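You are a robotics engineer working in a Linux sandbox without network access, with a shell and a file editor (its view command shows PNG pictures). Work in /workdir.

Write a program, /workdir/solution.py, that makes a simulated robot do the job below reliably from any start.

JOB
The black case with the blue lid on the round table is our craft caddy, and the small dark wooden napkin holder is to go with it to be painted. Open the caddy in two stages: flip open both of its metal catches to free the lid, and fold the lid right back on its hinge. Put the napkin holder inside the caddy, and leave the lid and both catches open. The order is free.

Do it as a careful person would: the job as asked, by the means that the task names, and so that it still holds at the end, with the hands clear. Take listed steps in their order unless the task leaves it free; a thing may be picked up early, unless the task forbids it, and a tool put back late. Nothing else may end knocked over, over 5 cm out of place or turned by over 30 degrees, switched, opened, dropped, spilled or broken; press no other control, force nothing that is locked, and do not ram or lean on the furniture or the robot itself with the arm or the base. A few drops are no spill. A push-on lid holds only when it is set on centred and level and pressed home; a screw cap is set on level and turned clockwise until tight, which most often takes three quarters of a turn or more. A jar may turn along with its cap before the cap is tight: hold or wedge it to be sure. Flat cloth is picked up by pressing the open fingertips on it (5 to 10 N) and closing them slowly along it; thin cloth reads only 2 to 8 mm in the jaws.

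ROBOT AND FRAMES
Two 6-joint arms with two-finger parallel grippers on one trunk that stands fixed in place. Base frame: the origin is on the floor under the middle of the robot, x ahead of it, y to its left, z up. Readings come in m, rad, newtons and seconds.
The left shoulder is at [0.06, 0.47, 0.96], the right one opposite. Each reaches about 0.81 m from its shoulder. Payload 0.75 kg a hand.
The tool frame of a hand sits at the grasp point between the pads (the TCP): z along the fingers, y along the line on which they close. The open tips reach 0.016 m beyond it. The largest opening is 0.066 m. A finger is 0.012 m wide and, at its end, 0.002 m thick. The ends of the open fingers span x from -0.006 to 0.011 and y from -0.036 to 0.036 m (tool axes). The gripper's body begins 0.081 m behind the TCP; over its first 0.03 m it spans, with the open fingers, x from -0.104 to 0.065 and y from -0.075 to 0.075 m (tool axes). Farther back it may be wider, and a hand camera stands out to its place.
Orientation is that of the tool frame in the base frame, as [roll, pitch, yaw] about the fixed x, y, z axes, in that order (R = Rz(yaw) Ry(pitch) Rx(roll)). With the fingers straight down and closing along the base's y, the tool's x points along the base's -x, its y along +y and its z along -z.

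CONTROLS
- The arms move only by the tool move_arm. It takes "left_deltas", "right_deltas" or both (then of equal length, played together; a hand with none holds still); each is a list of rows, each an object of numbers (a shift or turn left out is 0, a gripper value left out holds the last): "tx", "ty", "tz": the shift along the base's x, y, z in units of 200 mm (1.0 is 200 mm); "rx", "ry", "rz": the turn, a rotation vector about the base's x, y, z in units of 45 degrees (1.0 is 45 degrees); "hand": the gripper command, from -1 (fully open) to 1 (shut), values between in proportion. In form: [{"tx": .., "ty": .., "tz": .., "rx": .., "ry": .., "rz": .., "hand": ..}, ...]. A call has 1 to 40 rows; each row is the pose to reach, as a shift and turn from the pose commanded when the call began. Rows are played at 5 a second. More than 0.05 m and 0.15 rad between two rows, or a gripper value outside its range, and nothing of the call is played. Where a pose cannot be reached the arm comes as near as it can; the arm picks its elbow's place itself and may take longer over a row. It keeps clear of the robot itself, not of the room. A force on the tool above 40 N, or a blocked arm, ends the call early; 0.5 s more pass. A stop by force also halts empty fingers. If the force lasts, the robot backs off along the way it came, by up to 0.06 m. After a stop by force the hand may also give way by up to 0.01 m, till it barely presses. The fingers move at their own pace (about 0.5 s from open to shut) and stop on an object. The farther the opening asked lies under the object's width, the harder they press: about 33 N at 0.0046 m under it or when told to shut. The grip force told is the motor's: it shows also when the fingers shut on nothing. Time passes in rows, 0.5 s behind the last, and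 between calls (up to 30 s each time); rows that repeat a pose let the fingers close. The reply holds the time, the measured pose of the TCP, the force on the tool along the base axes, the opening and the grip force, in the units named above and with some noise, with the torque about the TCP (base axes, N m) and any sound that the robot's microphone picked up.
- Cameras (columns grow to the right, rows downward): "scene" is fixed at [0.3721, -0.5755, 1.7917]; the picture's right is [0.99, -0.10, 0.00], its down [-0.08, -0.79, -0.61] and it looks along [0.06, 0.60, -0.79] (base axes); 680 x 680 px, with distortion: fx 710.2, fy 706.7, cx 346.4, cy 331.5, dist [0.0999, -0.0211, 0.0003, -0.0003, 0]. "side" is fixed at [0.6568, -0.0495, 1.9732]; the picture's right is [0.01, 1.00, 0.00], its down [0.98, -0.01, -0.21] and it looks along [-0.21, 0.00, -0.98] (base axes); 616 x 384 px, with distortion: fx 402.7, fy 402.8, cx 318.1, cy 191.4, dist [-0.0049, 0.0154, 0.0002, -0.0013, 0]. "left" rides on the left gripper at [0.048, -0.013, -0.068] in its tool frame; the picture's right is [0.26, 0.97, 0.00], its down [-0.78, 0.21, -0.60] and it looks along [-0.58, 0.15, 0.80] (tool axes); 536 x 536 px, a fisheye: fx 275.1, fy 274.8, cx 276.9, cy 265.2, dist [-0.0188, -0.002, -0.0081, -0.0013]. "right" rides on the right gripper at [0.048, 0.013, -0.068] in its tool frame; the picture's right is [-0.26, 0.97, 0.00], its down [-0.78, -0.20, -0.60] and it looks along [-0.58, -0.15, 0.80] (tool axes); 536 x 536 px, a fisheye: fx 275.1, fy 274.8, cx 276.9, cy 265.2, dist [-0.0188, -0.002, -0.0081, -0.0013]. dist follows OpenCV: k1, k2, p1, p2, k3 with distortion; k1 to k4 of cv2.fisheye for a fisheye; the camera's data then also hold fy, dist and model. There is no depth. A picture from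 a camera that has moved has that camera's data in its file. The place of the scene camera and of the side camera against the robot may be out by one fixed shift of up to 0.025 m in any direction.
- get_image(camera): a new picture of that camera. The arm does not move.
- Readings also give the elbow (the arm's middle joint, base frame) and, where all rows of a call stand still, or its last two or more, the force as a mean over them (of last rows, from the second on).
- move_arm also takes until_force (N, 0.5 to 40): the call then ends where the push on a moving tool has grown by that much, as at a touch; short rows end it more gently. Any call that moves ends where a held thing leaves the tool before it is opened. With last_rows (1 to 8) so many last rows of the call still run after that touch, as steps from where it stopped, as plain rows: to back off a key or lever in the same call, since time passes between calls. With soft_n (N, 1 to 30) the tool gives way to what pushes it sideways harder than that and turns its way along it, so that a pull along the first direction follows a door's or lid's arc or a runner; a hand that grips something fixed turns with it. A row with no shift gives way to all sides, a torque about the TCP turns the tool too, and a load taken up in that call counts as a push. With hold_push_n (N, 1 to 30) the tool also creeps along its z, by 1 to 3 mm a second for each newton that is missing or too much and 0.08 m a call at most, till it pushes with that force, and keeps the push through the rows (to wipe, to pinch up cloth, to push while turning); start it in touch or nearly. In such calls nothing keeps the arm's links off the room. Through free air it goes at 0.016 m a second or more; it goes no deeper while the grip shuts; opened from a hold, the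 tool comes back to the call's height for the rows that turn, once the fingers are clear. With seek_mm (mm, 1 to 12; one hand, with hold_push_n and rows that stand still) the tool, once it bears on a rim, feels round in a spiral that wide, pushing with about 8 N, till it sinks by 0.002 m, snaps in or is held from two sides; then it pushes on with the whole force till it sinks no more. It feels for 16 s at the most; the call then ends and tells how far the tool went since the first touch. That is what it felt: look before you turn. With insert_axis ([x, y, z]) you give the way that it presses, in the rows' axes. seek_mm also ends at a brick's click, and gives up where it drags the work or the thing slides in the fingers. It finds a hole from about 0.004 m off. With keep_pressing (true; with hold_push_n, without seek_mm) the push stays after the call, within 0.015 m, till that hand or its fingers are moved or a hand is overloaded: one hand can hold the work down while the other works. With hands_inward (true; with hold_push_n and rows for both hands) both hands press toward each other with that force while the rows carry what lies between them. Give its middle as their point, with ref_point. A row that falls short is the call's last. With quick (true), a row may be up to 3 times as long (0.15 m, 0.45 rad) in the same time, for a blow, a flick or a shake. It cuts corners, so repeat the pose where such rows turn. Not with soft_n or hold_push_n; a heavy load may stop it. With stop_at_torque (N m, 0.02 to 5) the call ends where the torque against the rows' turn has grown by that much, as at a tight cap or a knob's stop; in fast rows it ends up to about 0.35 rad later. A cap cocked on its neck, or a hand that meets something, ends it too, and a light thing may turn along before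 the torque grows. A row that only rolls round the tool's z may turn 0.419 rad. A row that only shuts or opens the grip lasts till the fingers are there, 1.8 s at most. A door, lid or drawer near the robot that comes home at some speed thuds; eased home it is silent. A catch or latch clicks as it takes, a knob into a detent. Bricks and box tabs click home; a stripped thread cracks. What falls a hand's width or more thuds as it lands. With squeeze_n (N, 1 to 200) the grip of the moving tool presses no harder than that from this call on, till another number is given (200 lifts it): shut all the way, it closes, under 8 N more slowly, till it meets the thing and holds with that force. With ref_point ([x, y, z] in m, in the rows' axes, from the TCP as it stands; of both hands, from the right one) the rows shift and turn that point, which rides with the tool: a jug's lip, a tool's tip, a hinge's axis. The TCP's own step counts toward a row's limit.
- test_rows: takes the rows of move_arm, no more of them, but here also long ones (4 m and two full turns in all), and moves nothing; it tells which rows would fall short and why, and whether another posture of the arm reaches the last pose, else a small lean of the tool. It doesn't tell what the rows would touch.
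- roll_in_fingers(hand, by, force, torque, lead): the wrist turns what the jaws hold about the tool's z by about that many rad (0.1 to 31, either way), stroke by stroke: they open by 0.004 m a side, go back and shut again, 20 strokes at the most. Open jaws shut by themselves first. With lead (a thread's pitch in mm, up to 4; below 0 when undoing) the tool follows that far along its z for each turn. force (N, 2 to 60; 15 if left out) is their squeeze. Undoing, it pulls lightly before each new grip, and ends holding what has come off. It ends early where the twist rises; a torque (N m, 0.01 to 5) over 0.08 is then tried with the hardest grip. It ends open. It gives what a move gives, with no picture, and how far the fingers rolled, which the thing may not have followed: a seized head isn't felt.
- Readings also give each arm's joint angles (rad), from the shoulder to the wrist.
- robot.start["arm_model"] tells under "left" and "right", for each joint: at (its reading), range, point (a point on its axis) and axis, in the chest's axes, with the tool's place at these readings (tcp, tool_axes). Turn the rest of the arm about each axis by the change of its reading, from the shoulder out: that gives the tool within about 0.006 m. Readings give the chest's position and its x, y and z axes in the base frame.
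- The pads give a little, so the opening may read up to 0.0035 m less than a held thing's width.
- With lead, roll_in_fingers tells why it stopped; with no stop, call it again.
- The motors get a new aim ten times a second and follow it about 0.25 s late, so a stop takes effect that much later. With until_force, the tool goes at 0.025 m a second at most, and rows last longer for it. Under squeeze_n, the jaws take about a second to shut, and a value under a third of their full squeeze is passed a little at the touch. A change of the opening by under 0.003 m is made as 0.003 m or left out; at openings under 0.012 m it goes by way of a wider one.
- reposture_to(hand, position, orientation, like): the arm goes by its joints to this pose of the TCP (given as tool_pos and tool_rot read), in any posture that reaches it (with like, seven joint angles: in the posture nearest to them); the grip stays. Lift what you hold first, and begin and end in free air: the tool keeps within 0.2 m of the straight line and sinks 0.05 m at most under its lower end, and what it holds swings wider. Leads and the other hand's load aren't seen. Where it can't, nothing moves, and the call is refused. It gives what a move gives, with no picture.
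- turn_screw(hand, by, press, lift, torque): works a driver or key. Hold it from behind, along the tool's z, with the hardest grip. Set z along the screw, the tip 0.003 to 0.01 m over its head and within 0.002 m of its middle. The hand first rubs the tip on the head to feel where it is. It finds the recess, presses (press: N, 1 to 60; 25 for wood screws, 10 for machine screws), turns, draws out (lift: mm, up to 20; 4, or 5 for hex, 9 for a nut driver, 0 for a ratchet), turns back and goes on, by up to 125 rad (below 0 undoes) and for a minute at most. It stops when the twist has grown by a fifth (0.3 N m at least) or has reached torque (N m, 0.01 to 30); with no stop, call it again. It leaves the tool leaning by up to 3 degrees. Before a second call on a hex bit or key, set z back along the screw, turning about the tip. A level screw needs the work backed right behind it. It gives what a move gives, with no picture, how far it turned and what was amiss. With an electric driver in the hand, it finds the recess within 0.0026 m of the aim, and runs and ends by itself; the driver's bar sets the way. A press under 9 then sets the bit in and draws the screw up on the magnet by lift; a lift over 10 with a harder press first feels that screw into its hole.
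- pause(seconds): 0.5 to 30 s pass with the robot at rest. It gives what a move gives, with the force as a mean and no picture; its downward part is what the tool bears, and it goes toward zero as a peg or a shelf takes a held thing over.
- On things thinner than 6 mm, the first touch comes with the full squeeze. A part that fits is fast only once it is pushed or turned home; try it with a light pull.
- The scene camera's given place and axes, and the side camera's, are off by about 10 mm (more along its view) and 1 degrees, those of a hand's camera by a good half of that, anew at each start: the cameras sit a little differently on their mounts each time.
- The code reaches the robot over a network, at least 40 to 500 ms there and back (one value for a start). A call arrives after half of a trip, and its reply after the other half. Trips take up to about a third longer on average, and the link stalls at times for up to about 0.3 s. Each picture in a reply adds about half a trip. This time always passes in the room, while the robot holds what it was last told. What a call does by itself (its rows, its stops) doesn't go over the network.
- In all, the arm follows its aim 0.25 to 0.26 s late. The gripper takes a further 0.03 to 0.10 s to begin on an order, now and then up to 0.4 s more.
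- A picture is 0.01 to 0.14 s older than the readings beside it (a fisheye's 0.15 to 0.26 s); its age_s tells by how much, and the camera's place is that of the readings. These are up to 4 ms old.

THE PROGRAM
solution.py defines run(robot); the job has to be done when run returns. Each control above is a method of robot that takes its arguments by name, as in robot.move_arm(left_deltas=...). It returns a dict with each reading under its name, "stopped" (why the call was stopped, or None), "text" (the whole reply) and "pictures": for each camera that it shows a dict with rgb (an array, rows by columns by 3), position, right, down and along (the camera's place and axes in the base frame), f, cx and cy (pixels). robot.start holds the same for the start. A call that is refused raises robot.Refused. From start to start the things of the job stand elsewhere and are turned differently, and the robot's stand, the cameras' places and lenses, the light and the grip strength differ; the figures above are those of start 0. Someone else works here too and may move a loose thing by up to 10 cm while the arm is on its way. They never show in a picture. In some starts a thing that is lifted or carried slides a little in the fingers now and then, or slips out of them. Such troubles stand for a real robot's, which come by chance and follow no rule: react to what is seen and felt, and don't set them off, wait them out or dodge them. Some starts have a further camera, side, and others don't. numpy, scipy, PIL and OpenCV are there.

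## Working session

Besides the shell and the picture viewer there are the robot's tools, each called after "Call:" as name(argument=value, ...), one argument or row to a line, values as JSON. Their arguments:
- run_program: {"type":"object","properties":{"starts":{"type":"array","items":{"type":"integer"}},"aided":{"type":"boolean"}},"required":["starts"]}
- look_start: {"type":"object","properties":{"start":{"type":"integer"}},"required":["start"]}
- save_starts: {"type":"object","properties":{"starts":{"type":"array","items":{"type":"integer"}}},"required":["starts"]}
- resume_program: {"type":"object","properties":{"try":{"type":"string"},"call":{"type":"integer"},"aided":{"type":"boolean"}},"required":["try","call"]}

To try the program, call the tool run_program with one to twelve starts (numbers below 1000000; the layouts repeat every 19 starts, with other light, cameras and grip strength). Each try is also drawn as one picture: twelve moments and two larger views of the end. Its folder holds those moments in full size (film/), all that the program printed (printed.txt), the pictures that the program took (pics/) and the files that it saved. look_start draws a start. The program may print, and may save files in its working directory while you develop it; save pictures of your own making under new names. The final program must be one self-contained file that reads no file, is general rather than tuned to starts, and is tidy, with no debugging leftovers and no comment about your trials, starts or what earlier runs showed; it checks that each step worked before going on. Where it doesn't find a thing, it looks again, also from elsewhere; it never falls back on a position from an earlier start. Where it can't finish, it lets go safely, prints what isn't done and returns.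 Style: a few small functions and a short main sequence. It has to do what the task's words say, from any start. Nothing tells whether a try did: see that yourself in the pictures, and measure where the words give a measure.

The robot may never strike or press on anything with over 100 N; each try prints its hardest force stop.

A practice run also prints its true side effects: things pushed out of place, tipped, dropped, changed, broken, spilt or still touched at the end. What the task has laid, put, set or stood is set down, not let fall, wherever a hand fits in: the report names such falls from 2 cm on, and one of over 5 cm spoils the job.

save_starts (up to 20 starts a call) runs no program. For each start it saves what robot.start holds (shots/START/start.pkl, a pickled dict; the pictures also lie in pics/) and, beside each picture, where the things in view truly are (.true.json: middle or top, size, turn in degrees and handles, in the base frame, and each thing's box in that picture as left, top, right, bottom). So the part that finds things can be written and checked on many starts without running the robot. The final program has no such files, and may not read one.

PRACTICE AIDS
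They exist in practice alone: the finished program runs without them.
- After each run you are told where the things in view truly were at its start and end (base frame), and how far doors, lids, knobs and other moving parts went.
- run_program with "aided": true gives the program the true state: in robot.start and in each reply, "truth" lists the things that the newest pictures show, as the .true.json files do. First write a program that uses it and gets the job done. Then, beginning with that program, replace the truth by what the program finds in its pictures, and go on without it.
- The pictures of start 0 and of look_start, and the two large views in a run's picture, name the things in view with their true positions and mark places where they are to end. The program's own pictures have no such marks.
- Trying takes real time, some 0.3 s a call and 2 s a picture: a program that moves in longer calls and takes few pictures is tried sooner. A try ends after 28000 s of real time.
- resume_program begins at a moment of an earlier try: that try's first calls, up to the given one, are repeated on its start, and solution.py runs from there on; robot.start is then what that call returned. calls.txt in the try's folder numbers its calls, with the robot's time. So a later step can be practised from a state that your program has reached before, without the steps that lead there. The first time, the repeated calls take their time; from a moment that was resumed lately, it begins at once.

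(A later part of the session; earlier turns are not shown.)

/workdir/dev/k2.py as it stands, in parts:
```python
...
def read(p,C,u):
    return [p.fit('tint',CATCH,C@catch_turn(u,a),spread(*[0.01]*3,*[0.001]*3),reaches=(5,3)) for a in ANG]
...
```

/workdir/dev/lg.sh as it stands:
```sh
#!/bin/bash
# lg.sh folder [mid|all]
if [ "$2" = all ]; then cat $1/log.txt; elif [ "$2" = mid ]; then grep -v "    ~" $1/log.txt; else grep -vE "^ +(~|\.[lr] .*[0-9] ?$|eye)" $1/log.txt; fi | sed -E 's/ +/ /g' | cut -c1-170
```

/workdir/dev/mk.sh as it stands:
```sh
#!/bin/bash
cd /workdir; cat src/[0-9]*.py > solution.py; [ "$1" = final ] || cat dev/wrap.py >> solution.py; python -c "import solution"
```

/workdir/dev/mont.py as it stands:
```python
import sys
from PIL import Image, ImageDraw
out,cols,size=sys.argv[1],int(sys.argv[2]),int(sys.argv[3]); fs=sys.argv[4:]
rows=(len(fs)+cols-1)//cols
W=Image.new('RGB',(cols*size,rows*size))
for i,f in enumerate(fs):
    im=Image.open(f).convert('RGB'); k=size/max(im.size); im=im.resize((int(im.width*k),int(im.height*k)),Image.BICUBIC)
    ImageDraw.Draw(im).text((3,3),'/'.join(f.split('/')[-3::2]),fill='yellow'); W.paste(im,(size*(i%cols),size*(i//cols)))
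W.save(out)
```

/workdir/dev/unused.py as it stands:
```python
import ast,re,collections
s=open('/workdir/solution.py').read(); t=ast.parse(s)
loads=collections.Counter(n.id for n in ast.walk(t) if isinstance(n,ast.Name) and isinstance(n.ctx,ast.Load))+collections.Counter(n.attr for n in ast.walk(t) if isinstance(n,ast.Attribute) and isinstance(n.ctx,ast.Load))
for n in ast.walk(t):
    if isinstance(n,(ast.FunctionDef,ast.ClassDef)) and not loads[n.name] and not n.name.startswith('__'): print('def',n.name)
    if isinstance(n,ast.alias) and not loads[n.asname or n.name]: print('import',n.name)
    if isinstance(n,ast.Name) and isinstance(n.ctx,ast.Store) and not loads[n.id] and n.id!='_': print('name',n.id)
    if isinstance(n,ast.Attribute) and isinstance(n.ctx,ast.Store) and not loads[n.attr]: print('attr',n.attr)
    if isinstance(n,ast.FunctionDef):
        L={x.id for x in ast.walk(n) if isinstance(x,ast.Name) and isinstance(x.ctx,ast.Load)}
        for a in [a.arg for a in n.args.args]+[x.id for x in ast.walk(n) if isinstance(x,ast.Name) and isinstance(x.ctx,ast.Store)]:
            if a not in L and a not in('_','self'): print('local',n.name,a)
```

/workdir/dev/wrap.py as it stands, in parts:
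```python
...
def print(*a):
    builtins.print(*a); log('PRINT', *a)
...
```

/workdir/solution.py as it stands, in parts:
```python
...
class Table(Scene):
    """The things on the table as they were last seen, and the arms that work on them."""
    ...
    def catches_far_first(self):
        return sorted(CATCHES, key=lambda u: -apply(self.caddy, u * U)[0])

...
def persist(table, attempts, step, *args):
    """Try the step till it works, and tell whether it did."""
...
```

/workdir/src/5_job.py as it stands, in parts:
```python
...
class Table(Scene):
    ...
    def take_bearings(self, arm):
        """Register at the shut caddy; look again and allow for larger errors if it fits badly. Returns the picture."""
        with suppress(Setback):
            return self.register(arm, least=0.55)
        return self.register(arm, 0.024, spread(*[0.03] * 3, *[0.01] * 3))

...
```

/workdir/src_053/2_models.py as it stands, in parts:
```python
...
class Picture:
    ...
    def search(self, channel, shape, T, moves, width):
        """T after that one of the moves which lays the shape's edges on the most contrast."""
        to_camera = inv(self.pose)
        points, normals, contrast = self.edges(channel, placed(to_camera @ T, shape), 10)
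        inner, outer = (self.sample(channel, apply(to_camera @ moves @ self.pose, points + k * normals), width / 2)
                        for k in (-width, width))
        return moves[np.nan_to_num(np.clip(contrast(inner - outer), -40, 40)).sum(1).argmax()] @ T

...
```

```bash
cd /workdir; sed -i 's/return self.register(arm, least=0.55)/return self.register(arm, least=0.65)/' src/5_job.py; dev/mk.sh final; awk 'length>120' solution.py | wc -l; python dev/unused.py; diff final_053.py solution.py
```

```text
0
def run
1234c1234
<     def register(self, arm, reach=0.016, caddy_slack=0, least=0.3):
---
>     def register(self, arm, reach=0.016, extra_slack=0, least=0.3):
1237c1237
<         tool, slack = arm.tool(), arm.slack() + caddy_slack
---
>         tool, slack = arm.tool(), arm.slack() + extra_slack
1245a1246,1251
>     def take_bearings(self, arm):
>         """Register at the shut caddy; look again and allow for larger errors if it fits badly. Returns the picture."""
>         with suppress(Setback):
>             return self.register(arm, least=0.65)
>         return self.register(arm, 0.024, spread(*[0.03] * 3, *[0.01] * 3))
> 
1277a1284
>         self.at_work = plan.side
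1279c1286
<             self.register(arm)
---
>             self.take_bearings(arm)
1283c1290
<         self.touched, self.at_work = True, plan.side
---
>         self.touched = True
1290c1297
<         picture = self.register(arm)
---
>         picture = self.take_bearings(arm)
```

Call:
run_program(
  starts=[449,450,451,452,453,454,455,458,461,467,477,480],
)

```text
start 449: the program ran to its end; ended at 213 s after 100 calls; force stops 0; side effects: none; picture: runs/057_start449/film.png
truly, at the start (base frame, m): left catch of the tool box middle [0.412, 0.116, 0.987], turned to -0.0 degrees (shut 0.0, open 95.0); right catch of the tool box middle [0.369, -0.104, 0.987], turned to -0.0 degrees (shut 0.0, open 95.0); tool box lid middle [0.499, -0.016, 0.997], turned to -0.0 degrees (shut 0.0, open 105.0); napkin holder middle [0.484, 0.289, 0.867], turned 15.0 degrees; tool box middle [0.5, -0.016, 0.891], turned -101.0 degrees; blue reel of thread middle [0.461, -0.4, 0.85], turned 90.0 degrees
truly, at the end (base frame, m): left catch of the tool box middle [0.376, 0.125, 0.93], turned to 95.0 degrees (shut 0.0, open 95.0); right catch of the tool box middle [0.331, -0.094, 0.93], turned to 95.0 degrees (shut 0.0, open 95.0); tool box lid middle [0.686, -0.053, 1.047], turned to 105.0 degrees (shut 0.0, open 105.0); napkin holder middle [0.546, 0.002, 0.871], turned -72.0 degrees; tool box middle [0.515, -0.018, 0.891], turned -102.0 degrees
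truly, parts that move: left catch of the tool box turns from 0 (shut) to 95 (open) degrees: -0 at the start, -0 to 95 on the way, 95 at the end; right catch of the tool box turns from 0 (shut) to 95 (open) degrees: -0 at the start, -0 to 95 on the way, 95 at the end; tool box lid turns from 0 (shut) to 105 (open) degrees: -0 at the start, -0 to 105 on the way, 105 at the end

start 450: the program ran to its end; ended at 349 s after 148 calls; force stops 0; side effects: none; picture: runs/057_start450/film.png
truly, at the start (base frame, m): left catch of the tool box middle [0.384, 0.051, 0.987], turned to -0.0 degrees (shut 0.0, open 95.0); right catch of the tool box middle [0.508, -0.136, 0.987], turned to -0.0 degrees (shut 0.0, open 95.0); tool box lid middle [0.538, 0.018, 0.997], turned to -0.0 degrees (shut 0.0, open 105.0); napkin holder middle [0.569, 0.329, 0.867], turned 118.0 degrees; tool box middle [0.539, 0.019, 0.891], turned -56.0 degrees; blue reel of thread middle [0.5, -0.325, 0.85], turned 90.0 degrees
truly, at the end (base frame, m): left catch of the tool box middle [0.32, 0.07, 0.93], turned to 95.0 degrees (shut 0.0, open 95.0); right catch of the tool box middle [0.396, -0.141, 0.93], turned to 95.0 degrees (shut 0.0, open 95.0); tool box lid middle [0.677, 0.078, 1.047], turned to 105.0 degrees (shut 0.0, open 105.0); napkin holder middle [0.544, -0.004, 0.871], turned 109.0 degrees; tool box middle [0.513, 0.019, 0.891], turned -70.0 degrees
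truly, parts that move: left catch of the tool box turns from 0 (shut) to 95 (open) degrees: -0 at the start, -0 to 95 on the way, 95 at the end; right catch of the tool box turns from 0 (shut) to 95 (open) degrees: -0 at the start, -0 to 95 on the way, 95 at the end; tool box lid turns from 0 (shut) to 105 (open) degrees: -0 at the start, -0 to 105 on the way, 105 at the end
Setback: the fingers missed the napkin holder.

start 451: the program ran to its end; ended at 326 s after 139 calls; force stops 0; side effects: none; picture: runs/057_start451/film.png
truly, at the start (base frame, m): left catch of the tool box middle [0.395, -0.038, 0.987], turned to -0.0 degrees (shut 0.0, open 95.0); right catch of the tool box middle [0.617, -0.01, 0.987], turned to -0.0 degrees (shut 0.0, open 95.0); tool box lid middle [0.492, 0.086, 0.997], turned to -0.0 degrees (shut 0.0, open 105.0); napkin holder middle [0.573, 0.325, 0.867], turned -168.0 degrees; tool box middle [0.492, 0.087, 0.891], turned 7.0 degrees; blue reel of thread middle [0.5, -0.369, 0.85], turned 90.0 degrees
truly, at the end (base frame, m): left catch of the tool box middle [0.402, -0.088, 0.93], turned to 95.0 degrees (shut 0.0, open 95.0); right catch of the tool box middle [0.624, -0.055, 0.93], turned to 95.0 degrees (shut 0.0, open 95.0); tool box lid middle [0.463, 0.264, 1.047], turned to 105.0 degrees (shut 0.0, open 105.0); napkin holder middle [0.441, 0.085, 0.871], turned -156.0 degrees; tool box middle [0.489, 0.091, 0.891], turned 9.0 degrees
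truly, parts that move: left catch of the tool box turns from 0 (shut) to 95 (open) degrees: -0 at the start, -0 to 95 on the way, 95 at the end; right catch of the tool box turns from 0 (shut) to 95 (open) degrees: -0 at the start, -0 to 95 on the way, 95 at the end; tool box lid turns from 0 (shut) to 105 (open) degrees: -0 at the start, -0 to 105 on the way, 105 at the end

start 452: the program ran to its end; ended at 231 s after 105 calls; force stops 0; side effects: none; picture: runs/057_start452/film.png
truly, at the start (base frame, m): left catch of the tool box middle [0.52, -0.121, 0.987], turned to -0.0 degrees (shut 0.0, open 95.0); right catch of the tool box middle [0.533, -0.345, 0.987], turned to -0.0 degrees (shut 0.0, open 95.0); tool box lid middle [0.637, -0.226, 0.997], turned to -0.0 degrees (shut 0.0, open 105.0); napkin holder middle [0.423, 0.143, 0.867], turned 110.0 degrees; tool box middle [0.638, -0.226, 0.891], turned -87.0 degrees; blue reel of thread middle [0.5, -0.564, 0.85], turned 90.0 degrees; table window left curtain middle [0.603, 0.716, 1.288], slid to 0.0 (shut 0.0, open 0.2)
truly, at the end (base frame, m): left catch of the tool box middle [0.479, -0.121, 0.93], turned to 95.0 degrees (shut 0.0, open 95.0); right catch of the tool box middle [0.493, -0.344, 0.93], turned to 95.0 degrees (shut 0.0, open 95.0); tool box lid middle [0.824, -0.211, 1.047], turned to 105.0 degrees (shut 0.0, open 105.0); napkin holder middle [0.672, -0.195, 0.871], turned 63.0 degrees; tool box middle [0.65, -0.222, 0.891], turned -86.0 degrees; table window left curtain middle [0.603, 0.716, 1.288], slid to 0.0 (shut 0.0, open 0.2)
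truly, parts that move: left catch of the tool box turns from 0 (shut) to 95 (open) degrees: -0 at the start, -0 to 95 on the way, 95 at the end; right catch of the tool box turns from 0 (shut) to 95 (open) degrees: -0 at the start, -0 to 95 on the way, 95 at the end; tool box lid turns from 0 (shut) to 105 (open) degrees: -0 at the start, -0 to 105 on the way, 105 at the end; table window left curtain slides from 0 (shut) to 200 (open) mm: 0 at the start, 0 to 0 on the way, 0 at the end

start 453: the program ran to its end; ended at 371 s after 143 calls; force stops 0; side effects: none; picture: runs/057_start453/film.png
truly, at the start (base frame, m): left catch of the tool box middle [0.601, -0.047, 0.987], turned to -0.0 degrees (shut 0.0, open 95.0); right catch of the tool box middle [0.378, -0.056, 0.987], turned to -0.0 degrees (shut 0.0, open 95.0); tool box lid middle [0.494, -0.162, 0.997], turned to -0.0 degrees (shut 0.0, open 105.0); napkin holder middle [0.548, 0.33, 0.867], turned 4.0 degrees; tool box middle [0.494, -0.163, 0.891], turned -178.0 degrees; blue reel of thread middle [0.5, -0.415, 0.85], turned 90.0 degrees
truly, at the end (base frame, m): left catch of the tool box middle [0.604, -0.002, 0.93], turned to 95.0 degrees (shut 0.0, open 95.0); right catch of the tool box middle [0.38, -0.007, 0.93], turned to 95.0 degrees (shut 0.0, open 95.0); tool box lid middle [0.5, -0.344, 1.047], turned to 105.0 degrees (shut 0.0, open 105.0); napkin holder middle [0.504, -0.191, 0.871], turned 180.0 degrees; tool box middle [0.496, -0.169, 0.891], turned -179.0 degrees
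truly, parts that move: left catch of the tool box turns from 0 (shut) to 95 (open) degrees: -0 at the start, -0 to 95 on the way, 95 at the end; right catch of the tool box turns from 0 (shut) to 95 (open) degrees: -0 at the start, -0 to 95 on the way, 95 at the end; tool box lid turns from 0 (shut) to 105 (open) degrees: -0 at the start, -0 to 105 on the way, 105 at the end

start 454: the program ran to its end; ended at 323 s after 142 calls; force stops 0; side effects: none; picture: runs/057_start454/film.png
truly, at the start (base frame, m): left catch of the tool box middle [0.684, 0.144, 0.987], turned to -0.0 degrees (shut 0.0, open 95.0); right catch of the tool box middle [0.462, 0.111, 0.987], turned to -0.0 degrees (shut 0.0, open 95.0); tool box lid middle [0.589, 0.018, 0.997], turned to -0.0 degrees (shut 0.0, open 105.0); napkin holder middle [0.491, 0.253, 0.867], turned 178.0 degrees; tool box middle [0.589, 0.017, 0.891], turned -172.0 degrees; blue reel of thread middle [0.5, -0.429, 0.85], turned 90.0 degrees; table window left curtain middle [0.603, 0.716, 1.288], slid to 0.0 (shut 0.0, open 0.2)
truly, at the end (base frame, m): left catch of the tool box middle [0.699, 0.191, 0.93], turned to 95.0 degrees (shut 0.0, open 95.0); right catch of the tool box middle [0.475, 0.19, 0.93], turned to 95.0 degrees (shut 0.0, open 95.0); tool box lid middle [0.589, -0.149, 1.047], turned to 105.0 degrees (shut 0.0, open 105.0); napkin holder middle [0.522, 0.002, 0.871], turned -179.0 degrees; tool box middle [0.588, 0.026, 0.891], turned -180.0 degrees; table window left curtain middle [0.603, 0.716, 1.288], slid to 0.0 (shut 0.0, open 0.2)
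truly, parts that move: left catch of the tool box turns from 0 (shut) to 95 (open) degrees: -0 at the start, -0 to 95 on the way, 95 at the end; right catch of the tool box turns from 0 (shut) to 95 (open) degrees: -0 at the start, -0 to 95 on the way, 95 at the end; tool box lid turns from 0 (shut) to 105 (open) degrees: -0 at the start, -0 to 105 on the way, 105 at the end; table window left curtain slides from 0 (shut) to 200 (open) mm: 0 at the start, 0 to 0 on the way, 0 at the end

start 455: the program ran to its end; ended at 325 s after 142 calls; force stops 0; side effects: none; picture: runs/057_start455/film.png
truly, at the start (base frame, m): left catch of the tool box middle [0.621, 0.055, 0.987], turned to -0.0 degrees (shut 0.0, open 95.0); right catch of the tool box middle [0.454, -0.095, 0.987], turned to -0.0 degrees (shut 0.0, open 95.0); tool box lid middle [0.611, -0.102, 0.997], turned to -0.0 degrees (shut 0.0, open 105.0); napkin holder middle [0.475, 0.3, 0.867], turned 103.0 degrees; tool box middle [0.612, -0.103, 0.891], turned -138.0 degrees; blue reel of thread middle [0.5, -0.429, 0.85], turned 90.0 degrees
truly, at the end (base frame, m): left catch of the tool box middle [0.599, 0.096, 0.93], turned to 95.0 degrees (shut 0.0, open 95.0); right catch of the tool box middle [0.405, -0.016, 0.93], turned to 95.0 degrees (shut 0.0, open 95.0); tool box lid middle [0.671, -0.254, 1.047], turned to 105.0 degrees (shut 0.0, open 105.0); napkin holder middle [0.609, -0.088, 0.871], turned 45.0 degrees; tool box middle [0.584, -0.103, 0.891], turned -150.0 degrees
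truly, parts that move: left catch of the tool box turns from 0 (shut) to 95 (open) degrees: -0 at the start, -0 to 95 on the way, 95 at the end; right catch of the tool box turns from 0 (shut) to 95 (open) degrees: -0 at the start, -0 to 95 on the way, 95 at the end; tool box lid turns from 0 (shut) to 105 (open) degrees: -0 at the start, -0 to 105 on the way, 105 at the end

start 458: the program ran to its end; ended at 522 s after 231 calls; force stops 0; side effects: none; picture: runs/057_start458/film.png
truly, at the start (base frame, m): left catch of the tool box middle [0.562, 0.134, 0.987], turned to -0.0 degrees (shut 0.0, open 95.0); right catch of the tool box middle [0.352, 0.055, 0.987], turned to -0.0 degrees (shut 0.0, open 95.0); tool box lid middle [0.496, -0.009, 0.997], turned to -0.0 degrees (shut 0.0, open 105.0); napkin holder middle [0.516, 0.269, 0.867], turned -104.0 degrees; tool box middle [0.496, -0.01, 0.891], turned -159.0 degrees; blue reel of thread middle [0.5, -0.378, 0.85], turned 90.0 degrees
truly, at the end (base frame, m): left catch of the tool box middle [0.537, 0.155, 0.93], turned to 95.0 degrees (shut 0.0, open 95.0); right catch of the tool box middle [0.328, 0.075, 0.93], turned to 95.0 degrees (shut 0.0, open 95.0); tool box lid middle [0.554, -0.202, 1.047], turned to 105.0 degrees (shut 0.0, open 105.0); napkin holder middle [0.526, -0.049, 0.871], turned -160.0 degrees; tool box middle [0.491, -0.039, 0.891], turned -159.0 degrees
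truly, parts that move: left catch of the tool box turns from 0 (shut) to 95 (open) degrees: -0 at the start, -0 to 95 on the way, 95 at the end; right catch of the tool box turns from 0 (shut) to 95 (open) degrees: -0 at the start, -0 to 95 on the way, 95 at the end; tool box lid turns from 0 (shut) to 105 (open) degrees: -0 at the start, -0 to 105 on the way, 105 at the end
Setback: a catch stays shut.
Setback: a catch stays shut.
Setback: a catch stays shut.
Setback: a catch stays shut.
Setback: a catch stays shut.

start 461: the program ran to its end; ended at 304 s after 136 calls; force stops 0; side effects: none; picture: runs/057_start461/film.png
truly, at the start (base frame, m): left catch of the tool box middle [0.622, 0.175, 0.987], turned to -0.0 degrees (shut 0.0, open 95.0); right catch of the tool box middle [0.399, 0.158, 0.987], turned to -0.0 degrees (shut 0.0, open 95.0); tool box lid middle [0.519, 0.056, 0.997], turned to -0.0 degrees (shut 0.0, open 105.0); napkin holder middle [0.48, 0.302, 0.867], turned 37.0 degrees; tool box middle [0.519, 0.055, 0.891], turned -176.0 degrees; blue reel of thread middle [0.464, -0.4, 0.85], turned 90.0 degrees
truly, at the end (base frame, m): left catch of the tool box middle [0.625, 0.197, 0.93], turned to 95.0 degrees (shut 0.0, open 95.0); right catch of the tool box middle [0.401, 0.212, 0.93], turned to 95.0 degrees (shut 0.0, open 95.0); tool box lid middle [0.491, -0.134, 1.047], turned to 105.0 degrees (shut 0.0, open 105.0); napkin holder middle [0.43, 0.043, 0.871], turned 131.0 degrees; tool box middle [0.502, 0.04, 0.891], turned 176.0 degrees
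truly, parts that move: left catch of the tool box turns from 0 (shut) to 95 (open) degrees: -0 at the start, -0 to 95 on the way, 95 at the end; right catch of the tool box turns from 0 (shut) to 95 (open) degrees: -0 at the start, -0 to 95 on the way, 95 at the end; tool box lid turns from 0 (shut) to 105 (open) degrees: -0 at the start, -0 to 105 on the way, 105 at the end

start 467: the program ran to its end; ended at 324 s after 146 calls; force stops 1, the hardest at 40 N; side effects: none; picture: runs/057_start467/film.png
truly, at the start (base frame, m): left catch of the tool box middle [0.526, 0.053, 0.987], turned to -0.0 degrees (shut 0.0, open 95.0); right catch of the tool box middle [0.364, -0.102, 0.987], turned to -0.0 degrees (shut 0.0, open 95.0); tool box lid middle [0.521, -0.104, 0.997], turned to -0.0 degrees (shut 0.0, open 105.0); napkin holder middle [0.541, 0.234, 0.867], turned -49.0 degrees; tool box middle [0.522, -0.105, 0.891], turned -136.0 degrees; blue reel of thread middle [0.5, -0.469, 0.85], turned 90.0 degrees
truly, at the end (base frame, m): left catch of the tool box middle [0.528, 0.095, 0.93], turned to 95.0 degrees (shut 0.0, open 95.0); right catch of the tool box middle [0.34, -0.027, 0.93], turned to 95.0 degrees (shut 0.0, open 95.0); tool box lid middle [0.619, -0.25, 1.047], turned to 105.0 degrees (shut 0.0, open 105.0); napkin holder middle [0.586, -0.063, 0.871], turned -131.0 degrees; tool box middle [0.524, -0.104, 0.891], turned -147.0 degrees
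truly, parts that move: left catch of the tool box turns from 0 (shut) to 95 (open) degrees: -0 at the start, -0 to 95 on the way, 95 at the end; right catch of the tool box turns from 0 (shut) to 95 (open) degrees: -0 at the start, -0 to 95 on the way, 95 at the end; tool box lid turns from 0 (shut) to 105 (open) degrees: -0 at the start, -0 to 105 on the way, 105 at the end

start 477: the program ran to its end; ended at 311 s after 141 calls; force stops 0; side effects: none; picture: runs/057_start477/film.png
truly, at the start (base frame, m): left catch of the tool box middle [0.562, 0.134, 0.987], turned to -0.0 degrees (shut 0.0, open 95.0); right catch of the tool box middle [0.352, 0.055, 0.987], turned to -0.0 degrees (shut 0.0, open 95.0); tool box lid middle [0.496, -0.009, 0.997], turned to -0.0 degrees (shut 0.0, open 105.0); napkin holder middle [0.516, 0.269, 0.867], turned -104.0 degrees; tool box middle [0.496, -0.01, 0.891], turned -159.0 degrees; blue reel of thread middle [0.5, -0.378, 0.85], turned 90.0 degrees
truly, at the end (base frame, m): left catch of the tool box middle [0.53, 0.204, 0.93], turned to 95.0 degrees (shut 0.0, open 95.0); right catch of the tool box middle [0.323, 0.12, 0.93], turned to 95.0 degrees (shut 0.0, open 95.0); tool box lid middle [0.553, -0.153, 1.047], turned to 105.0 degrees (shut 0.0, open 105.0); napkin holder middle [0.5, -0.007, 0.871], turned -8.0 degrees; tool box middle [0.488, 0.009, 0.891], turned -158.0 degrees
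truly, parts that move: left catch of the tool box turns from 0 (shut) to 95 (open) degrees: -0 at the start, -0 to 95 on the way, 95 at the end; right catch of the tool box turns from 0 (shut) to 95 (open) degrees: -0 at the start, -0 to 95 on the way, 95 at the end; tool box lid turns from 0 (shut) to 105 (open) degrees: -0 at the start, -0 to 105 on the way, 105 at the end

start 480: the program ran to its end; ended at 332 s after 142 calls; force stops 0; side effects: none; picture: runs/057_start480/film.png
truly, at the start (base frame, m): left catch of the tool box middle [0.622, 0.175, 0.987], turned to -0.0 degrees (shut 0.0, open 95.0); right catch of the tool box middle [0.399, 0.158, 0.987], turned to -0.0 degrees (shut 0.0, open 95.0); tool box lid middle [0.519, 0.056, 0.997], turned to -0.0 degrees (shut 0.0, open 105.0); napkin holder middle [0.48, 0.302, 0.867], turned 37.0 degrees; tool box middle [0.519, 0.055, 0.891], turned -176.0 degrees; blue reel of thread middle [0.464, -0.4, 0.85], turned 90.0 degrees
truly, at the end (base frame, m): left catch of the tool box middle [0.632, 0.194, 0.93], turned to 95.0 degrees (shut 0.0, open 95.0); right catch of the tool box middle [0.408, 0.209, 0.93], turned to 95.0 degrees (shut 0.0, open 95.0); tool box lid middle [0.498, -0.137, 1.047], turned to 105.0 degrees (shut 0.0, open 105.0); napkin holder middle [0.435, 0.081, 0.871], turned 176.0 degrees; tool box middle [0.509, 0.037, 0.891], turned 176.0 degrees
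truly, parts that move: left catch of the tool box turns from 0 (shut) to 95 (open) degrees: -0 at the start, -0 to 95 on the way, 95 at the end; right catch of the tool box turns from 0 (shut) to 95 (open) degrees: -0 at the start, -0 to 95 on the way, 95 at the end; tool box lid turns from 0 (shut) to 105 (open) degrees: -0 at the start, -0 to 105 on the way, 105 at the end
```

```bash
cd /workdir; cp solution.py final_057.py; cp -r src src_057; ls runs/057_start458/pics/*_{left,right}.png | sed 's/.*\///' | sort | tr '\n' ' '; python dev/mont.py view/a.png 5 380 $(ls runs/057_start458/pics/*_{left,right}.png | sort | sed -n '5,19p')
```

```text
000_left.png 000_right.png 011_right.png 017_right.png 036_left.png 044_left.png 049_left.png 062_left.png 067_left.png 075_left.png 080_left.png 089_left.png 093_left.png 102_left.png 108_right.png 125_right.png 133_right.png 136_right.png 143_right.png 148_right.png 158_right.png 161_right.png 168_right.png 174_right.png 189_right.png 209_left.png 216_left.png 219_left.png 221_right.png 229_right.png 234_right.png 235_right.png 239_right.png 247_left.png 251_left.png 
```

View /workdir/view/a.png

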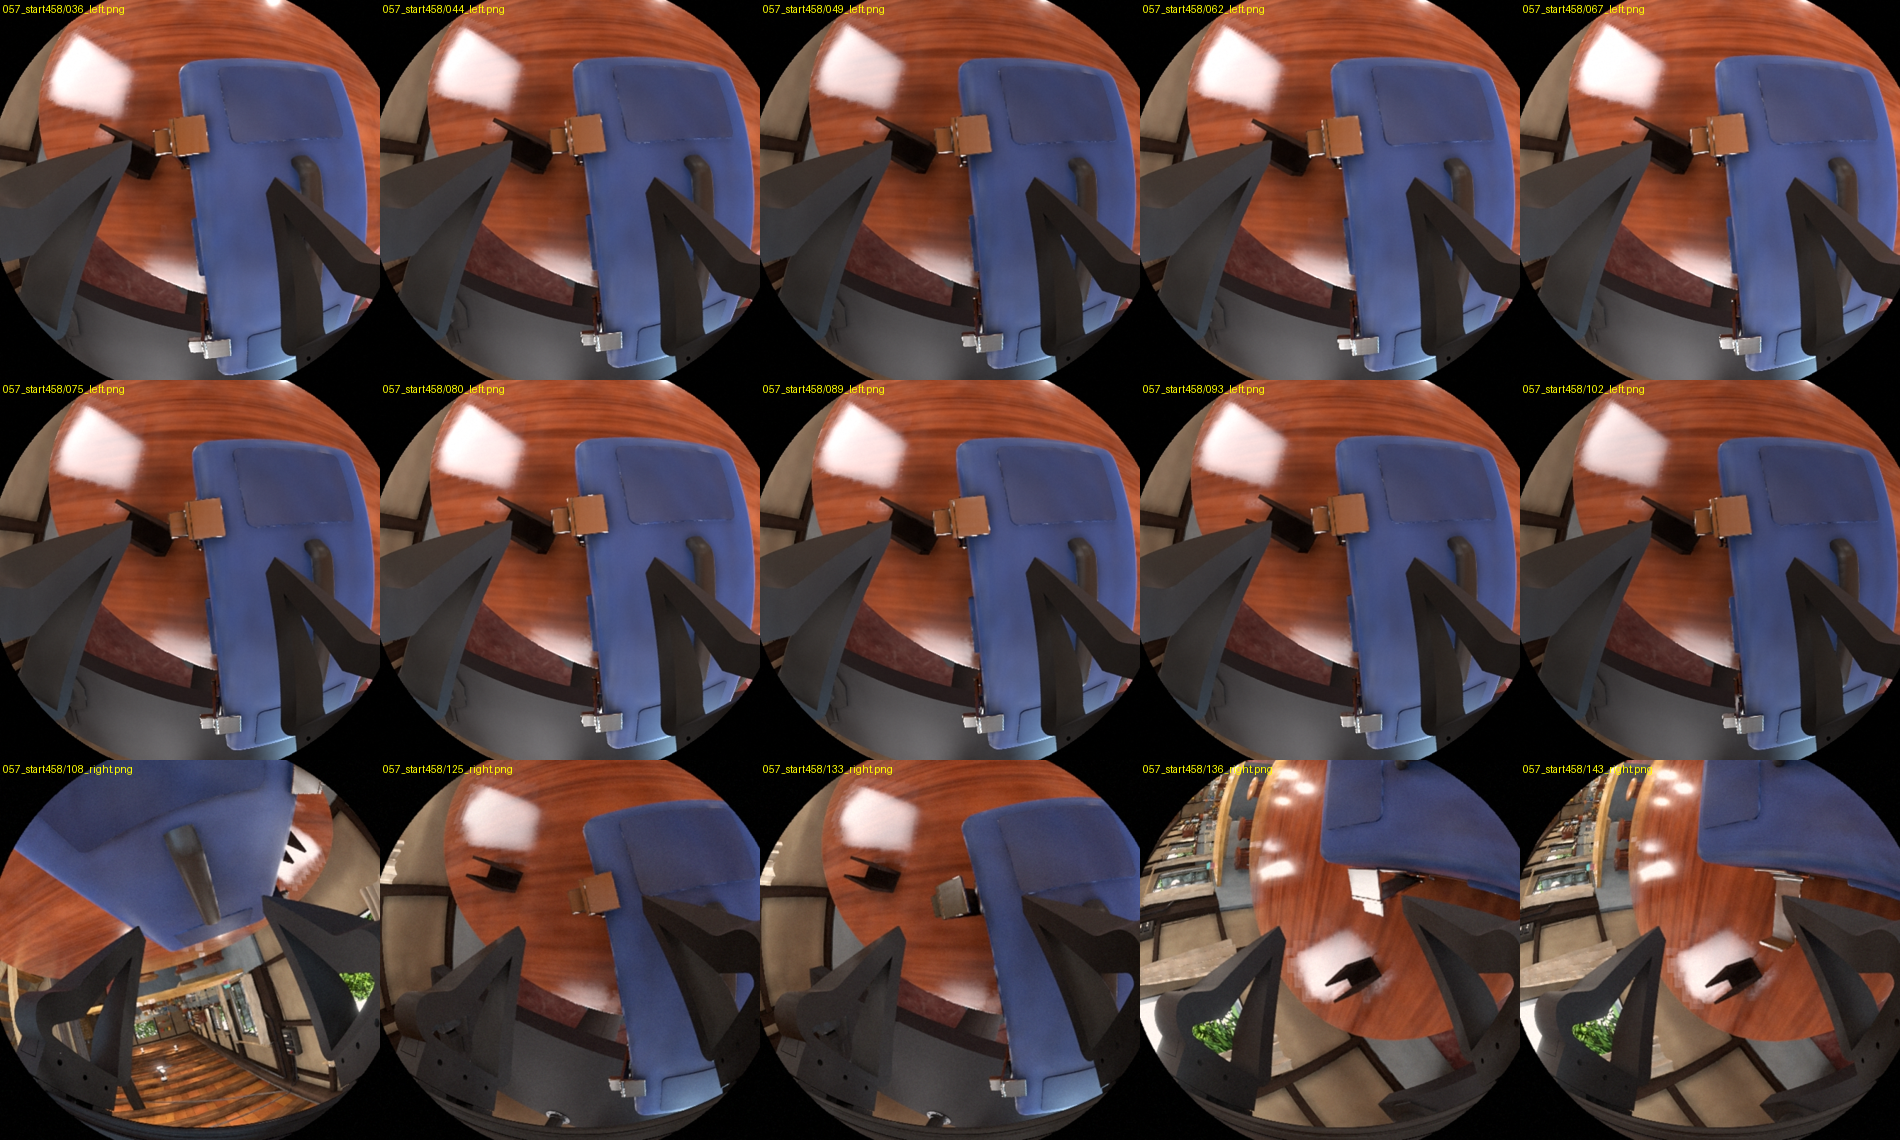

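View /workdir/runs/057_start458/film.png

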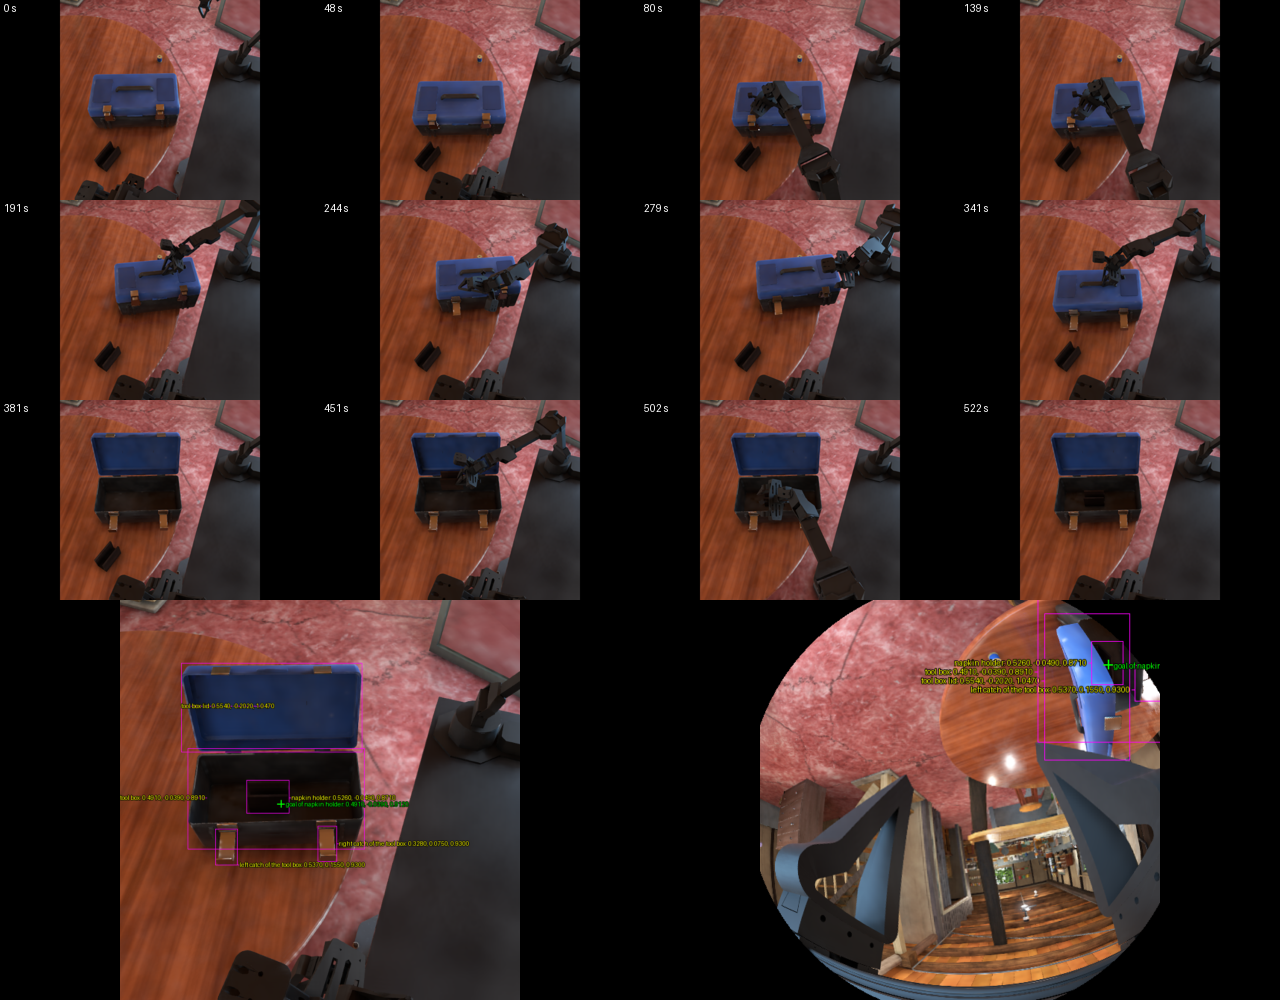

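```bash
cd /workdir; dev/mk.sh; cat >> solution.py <<'EOF'
def _run(robot):
    table = Table(robot)
    persist(table, 3, look_over)
    persist(table, 4, open_catch, table.catches_far_first()[0])
    raise RuntimeError("diagnostic run ends here")
EOF
```

```text
(no output)
```

Call:
run_program(
  starts=[458],
  aided=true,
)

```text
start 458: the program crashed; ended at 137 s after 78 calls; force stops 0; side effects: tool box was pushed out of place; picture: runs/058_start458/film.png
truly, at the start (base frame, m): left catch of the tool box middle [0.562, 0.134, 0.987], turned to -0.0 degrees (shut 0.0, open 95.0); right catch of the tool box middle [0.352, 0.055, 0.987], turned to -0.0 degrees (shut 0.0, open 95.0); tool box lid middle [0.496, -0.009, 0.997], turned to -0.0 degrees (shut 0.0, open 105.0); napkin holder middle [0.516, 0.269, 0.867], turned -104.0 degrees; tool box middle [0.496, -0.01, 0.891], turned -159.0 degrees; blue reel of thread middle [0.5, -0.378, 0.85], turned 90.0 degrees
truly, at the end (base frame, m): left catch of the tool box middle [0.521, 0.178, 0.987], turned to -0.0 degrees (shut 0.0, open 95.0); right catch of the tool box middle [0.314, 0.094, 0.987], turned to -0.0 degrees (shut 0.0, open 95.0); tool box lid middle [0.459, 0.034, 0.997], turned to -0.0 degrees (shut 0.0, open 105.0); napkin holder middle [0.516, 0.269, 0.867], turned -104.0 degrees; tool box middle [0.46, 0.033, 0.891], turned -158.0 degrees
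truly, parts that move: left catch of the tool box turns from 0 (shut) to 95 (open) degrees: -0 at the start, -0 to -0 on the way, -0 at the end; right catch of the tool box turns from 0 (shut) to 95 (open) degrees: -0 at the start, -0 to -0 on the way, -0 at the end; tool box lid turns from 0 (shut) to 105 (open) degrees: -0 at the start, -0 to -0 on the way, -0 at the end
Setback: a catch stays shut.
Setback: a catch stays shut.
Setback: a catch stays shut.
Setback: a catch stays shut.
Traceback (most recent call last):
  File "solution.py", line 1851, in run
    try: _run(_Robot(robot))
         ~~~~^^^^^^^^^^^^^^^
  File "solution.py", line 1875, in _run
    raise RuntimeError("diagnostic run ends here")
RuntimeError: diagnostic run ends here
```

```bash
cd /workdir; dev/mk.sh final; dev/lg.sh runs/058_start458 mid | grep -vE "^ \.r|track|holder" | cut -c1-110 | head -70
```

```text
 eye left [ 2. 2.8 -8.5] m0.75
 eye right [ 2.7 -1.9 5.5] m0.88
 .l #3 n5 tip[ 20 -565 361] F[ 2 1 -5] w65.9 d0.486 
 .l #5 n9 tip[ 37 -572 455] F[ 2 -2 -5] w65.9 d0.519 
 register r #9 m0.92 new[ 16 -43 -6][-1.1 0.8 -0.8] z[-0.5 0.2 0.2 -0.7 0.7 0.5]
 survey (0.499,-0.015,-160) ['scene', 'side'] [array([ 492., -374.]), array([ 488., -364.])] TRUE -0 -0 -0 too
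== slide_caddy #11
 plan the caddy right cost 0.7 z [-0.64 -0.11 -0.76] d0.534
 register r #14 m0.78 new[1 1 2][ 0.8 -0.9 0.2] z[-0.2 0.1 0.3 -1.3 0. 1.2]
 pressed 4 above 1.2 tip[ 21 -2 184] F[ 7 10 16];
== release_catch #24 -0.112
 plan a catch left cost 3.8 z [-0.55 0.03 -0.83] d0.579
 .l #27 n37 tip[ -81 -105 257] F[-7 9 -1] w65.9 d0.570 
 eye left [ 3. 2.9 -7.6] m0.46
 register l #29 m0.93 new[ 0 -15 1][-0.6 -2.5 -0.9] z[-1.2 0.3 -0.2 1.3 -1.9 -1. ]
 .l #30 n4 tip[-114 -72 191] F[-17 16 -7] w0.0 d0.578 
 .l #31 n2 tip[-114 -74 191] F[ 19 -20 6] w0.0 d0.578 
 .l #32 n2 tip[-115 -75 193] F[ 22 -22 7] w0.0 d0.578 
 .l #33 n4 tip[-115 -74 180] F[ 17 -17 10] w0.0 d0.567 
 pressed 16 above -1.6 tip[-115 -74 180] F[ 17 -17 10];
 .l #34 n9 tip[-116 -76 185] F[-4 4 1] w55.1 d0.564 
 .l #35 n5 tip[ -81 -107 258] F[ 16 -16 6] w55.1 d0.570 
 .l #36 n3 tip[ -81 -107 259] F[1 0 2] w65.9 d0.570 
 eye left [ 2.5 2.7 -8.4] m0.72
 register l #38 m0.91 new[0 0 1][-0.1 -0.3 0.1] z[-1.3 0.4 -0.2 1.5 -2. -1.3]
 catches [0.0, 0.0]
PRINT Setback: a catch stays shut.
== release_catch #39 -0.112
 plan a catch left cost 8.8 z [-0.55 0.03 -0.83] d0.577
 .l #40 n13 tip[ -81 -106 256] F[ 5 -4 1] w65.9 d0.569 
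 eye left [ 2.2 2.7 -8.6] m0.69
 register l #42 m0.93 new[-1 0 0][-0. -0.2 0.2] z[-1.4 0.4 -0.2 1.5 -2. -1.4]
 .l #43 n4 tip[-117 -68 192] F[-18 17 -6] w0.0 d0.581 
 .l #44 n2 tip[-117 -70 196] F[ 23 -21 8] w0.0 d0.579 
 .l #45 n2 tip[-116 -71 195] F[ 22 -20 5] w0.0 d0.579 
 .l #46 n2 tip[-114 -73 194] F[ 12 -12 5] w0.0 d0.579 
 .l #47 n5 tip[-115 -73 182] F[ 11 -12 14] w0.0 d0.565 
 pressed 20 above -0.5 tip[-115 -73 182] F[ 11 -12 14];
 .l #48 n9 tip[-116 -74 186] F[ 11 -11 17] w53.6 d0.562 
 .l #49 n5 tip[ -83 -104 256] F[ 17 -17 8] w54.7 d0.571 
 .l #50 n3 tip[ -84 -104 257] F[ 3 -2 2] w65.5 d0.571 
 eye left [ 2.4 2.8 -8.5] m0.71
 register l #52 m0.92 new[0 0 0][ 0. -0.1 0.1] z[-1.5 0.4 -0.2 1.6 -2. -1.5]
 catches [0.0, 0.0]
PRINT Setback: a catch stays shut.
== release_catch #53 -0.112
 plan a catch left cost 13.8 z [-0.55 0.03 -0.83] d0.576
 .l #54 n13 tip[ -80 -106 254] F[ 18 -20 10] w65.5 d0.568 
 eye left [ 2.1 2.8 -8.7] m0.69
 register l #56 m0.94 new[0 0 0][-0.1 -0.2 0.1] z[-1.5 0.4 -0.1 1.6 -2. -1.6]
 .l #57 n4 tip[-113 -78 195] F[-13 12 -4] w0.0 d0.573 
 .l #58 n2 tip[-115 -76 194] F[-18 17 -7] w0.0 d0.575 
 .l #59 n5 tip[-116 -74 182] F[ 14 -16 14] w0.0 d0.560 
 pressed 20 above -0.1 tip[-116 -74 182] F[ 14 -16 14];
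 .l #60 n9 tip[-117 -75 186] F[ 7 -9 15] w54.4 d0.560 
 .l #61 n5 tip[ -83 -106 258] F[ 17 -17 7] w55.4 d0.568 
 .l #62 n3 tip[ -83 -107 258] F[ 1 -1 2] w65.9 d0.568 
 eye left [ 2.2 2.8 -8.6] m0.71
 register l #64 m0.92 new[0 0 0][ 0.1 -0.1 0. ] z[-1.5 0.4 -0.1 1.6 -2. -1.6]
 catches [0.0, 0.0]
PRINT Setback: a catch stays shut.
== release_catch #65 -0.112
 plan a catch left cost 18.4 z [-0.55 0.03 -0.83] d0.575
 .l #66 n13 tip[ -81 -106 255] F[ 2 -3 -5] w65.9 d0.567 
 eye left [ 2.2 3. -8.5] m0.70
 register l #68 m0.93 new[0 0 0][-0.1 -0.1 0. ] z[-1.5 0.4 -0.1 1.6 -2. -1.6]
 .l #69 n4 tip[-117 -73 193] F[-17 16 -6] w0.0 d0.575 
 .l #70 n5 tip[-119 -71 182] F[ 16 -16 13] w0.0 d0.563 
 pressed 20 above -0.4 tip[-119 -71 182] F[ 16 -16 13];
 .l #71 n2 tip[-113 -79 192] F[-18 17 -8] w0.0 d0.570 
```

```bash
cd /workdir; cat > dev/an6.py <<'EOF'
import glob,re,numpy as np
rows=[]
for g in sorted(glob.glob('/workdir/runs/04[4-9]_*/log.txt')+glob.glob('/workdir/runs/05*/log.txt')):
    s=open(g).read()
    for blk in s.split('== release_catch')[1:]:
        blk=blk.split('==')[0]
        p=re.search(r'plan a catch (\w+) cost ([\d.]+) z \[(.*?)\] d([\d.]+)',blk)
        pr=re.findall(r'pressed (\d+) above (\S+) tip\[(.*?)\] F\[(.*?)\];\n(?:.*\n)?.*?n9 tip\[(.*?)\] F\[(.*?)\] w([\d.]+)',blk)
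        c=re.search(r'catches \[(.*?)\]',blk)
        if not(p and pr and c): continue
        pr=pr[-1]; v=lambda x:np.fromstring(x,sep=' ')
        eye=re.findall(r'eye '+p[1]+r' \[(.*?)\] m([\d.]+)',s); eye=max(eye,key=lambda e:e[1])
        rows.append((g[14:26],'stays shut' not in blk,p[1][0],float(p[4]),v(p[3]),int(pr[0]),float(pr[1]),v(pr[2]),v(pr[3])[2],v(pr[4]),v(pr[5])[2],float(pr[6]),v(eye[0]),eye[1]))
print(len(rows),sum(r[1] for r in rows))
for r in rows:
    if not r[1]: print(*r)
ok=[r for r in rows if r[1] and abs(r[4][0]+0.55)<0.01 and abs(r[4][1]-0.03)<0.01]
print(len(ok))
for r in ok[-12:]: print(*r)
EOF
python dev/an6.py
```

```text
114 108
046_start113 False r 0.558 [-0.55  0.03 -0.83] 16 0.1 [-116.  -75.  182.] 14.0 [-119.  -80.  188.] 12.0 53.8 [-1.7  2.  -2.3] 0.85
051_start344 False l 0.576 [-0.55  0.03 -0.83] 16 -0.2 [-115.  -73.  182.] 11.0 [-116.  -73.  186.] 15.0 54.5 [ 0.1 -2.8 -0.8] 0.86
058_start458 False l 0.579 [-0.55  0.03 -0.83] 16 -1.6 [-115.  -74.  180.] 10.0 [-116.  -76.  185.] 1.0 55.1 [ 2.   2.8 -8.5] 0.75
058_start458 False l 0.577 [-0.55  0.03 -0.83] 20 -0.5 [-115.  -73.  182.] 14.0 [-116.  -74.  186.] 17.0 53.6 [ 2.   2.8 -8.5] 0.75
058_start458 False l 0.576 [-0.55  0.03 -0.83] 20 -0.1 [-116.  -74.  182.] 14.0 [-117.  -75.  186.] 15.0 54.4 [ 2.   2.8 -8.5] 0.75
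058_start458 False l 0.575 [-0.55  0.03 -0.83] 20 -0.3 [-117.  -74.  182.] 12.0 [-118.  -74.  186.] 8.0 54.7 [ 2.   2.8 -8.5] 0.75
15
049_start319 True r 0.568 [-0.55  0.03 -0.83] 16 -0.8 [109. -73. 181.] 16.0 [105. -74. 186.] 27.0 52.8 [-4.   0.5 -5.4] 0.85
049_start322 True r 0.557 [-0.55  0.03 -0.83] 16 -0.2 [-116.  -75.  182.] 20.0 [-120.  -89.  188.] 11.0 52.9 [ 2.8 -2.1 -8.7] 0.87
049_start325 True l 0.581 [-0.55  0.03 -0.83] 16 0.1 [-115.  -76.  182.] 13.0 [-118.  -80.  187.] 9.0 54.4 [-6.3  2.9  5.7] 0.77
049_start341 True r 0.559 [-0.55  0.03 -0.83] 16 -0.2 [-118.  -74.  182.] 19.0 [-120.  -82.  188.] 24.0 53.6 [-2.  -3.5  1. ] 0.88
050_start317 True r 0.566 [-0.55  0.03 -0.83] 16 -2.2 [109. -73. 180.] 25.0 [106. -73. 183.] 17.0 52.9 [-0.2  8.1  8.3] 0.89
051_start334 True r 0.542 [-0.55  0.03 -0.83] 16 0.0 [-118.  -74.  182.] 20.0 [-121.  -84.  188.] 23.0 53.3 [-2.  -1.5 -7.2] 0.83
051_start336 True r 0.547 [-0.55  0.03 -0.83] 16 -0.5 [108. -74. 182.] 25.0 [107. -73. 185.] 20.0 54.3 [ -3.3  -5.4 -12.4] 0.88
051_start338 True r 0.562 [-0.55  0.03 -0.83] 16 -0.7 [108. -73. 181.] 22.0 [105. -72. 185.] 26.0 53.8 [ 2.8 -1.6  5.8] 0.89
051_start344 True l 0.575 [-0.55  0.03 -0.83] 20 0.2 [-115.  -73.  182.] 13.0 [-117.  -77.  187.] 8.0 53.9 [ 0.1 -2.8 -0.8] 0.86
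052_start336 True r 0.553 [-0.55  0.03 -0.83] 16 -0.4 [108. -73. 182.] 24.0 [105. -74. 186.] 30.0 53.4 [ -3.3  -5.4 -12.4] 0.88
052_start338 True r 0.562 [-0.55  0.03 -0.83] 16 -0.2 [108. -74. 182.] 11.0 [104. -75. 186.] 10.0 53.2 [ 2.7 -1.8  5.8] 0.90
056_start439 True l 0.575 [-0.55  0.03 -0.83] 16 -0.2 [-115.  -73.  182.] 13.0 [-118.  -77.  187.] 7.0 54.1 [ 2.3 -3.5 -3.1] 0.80
```

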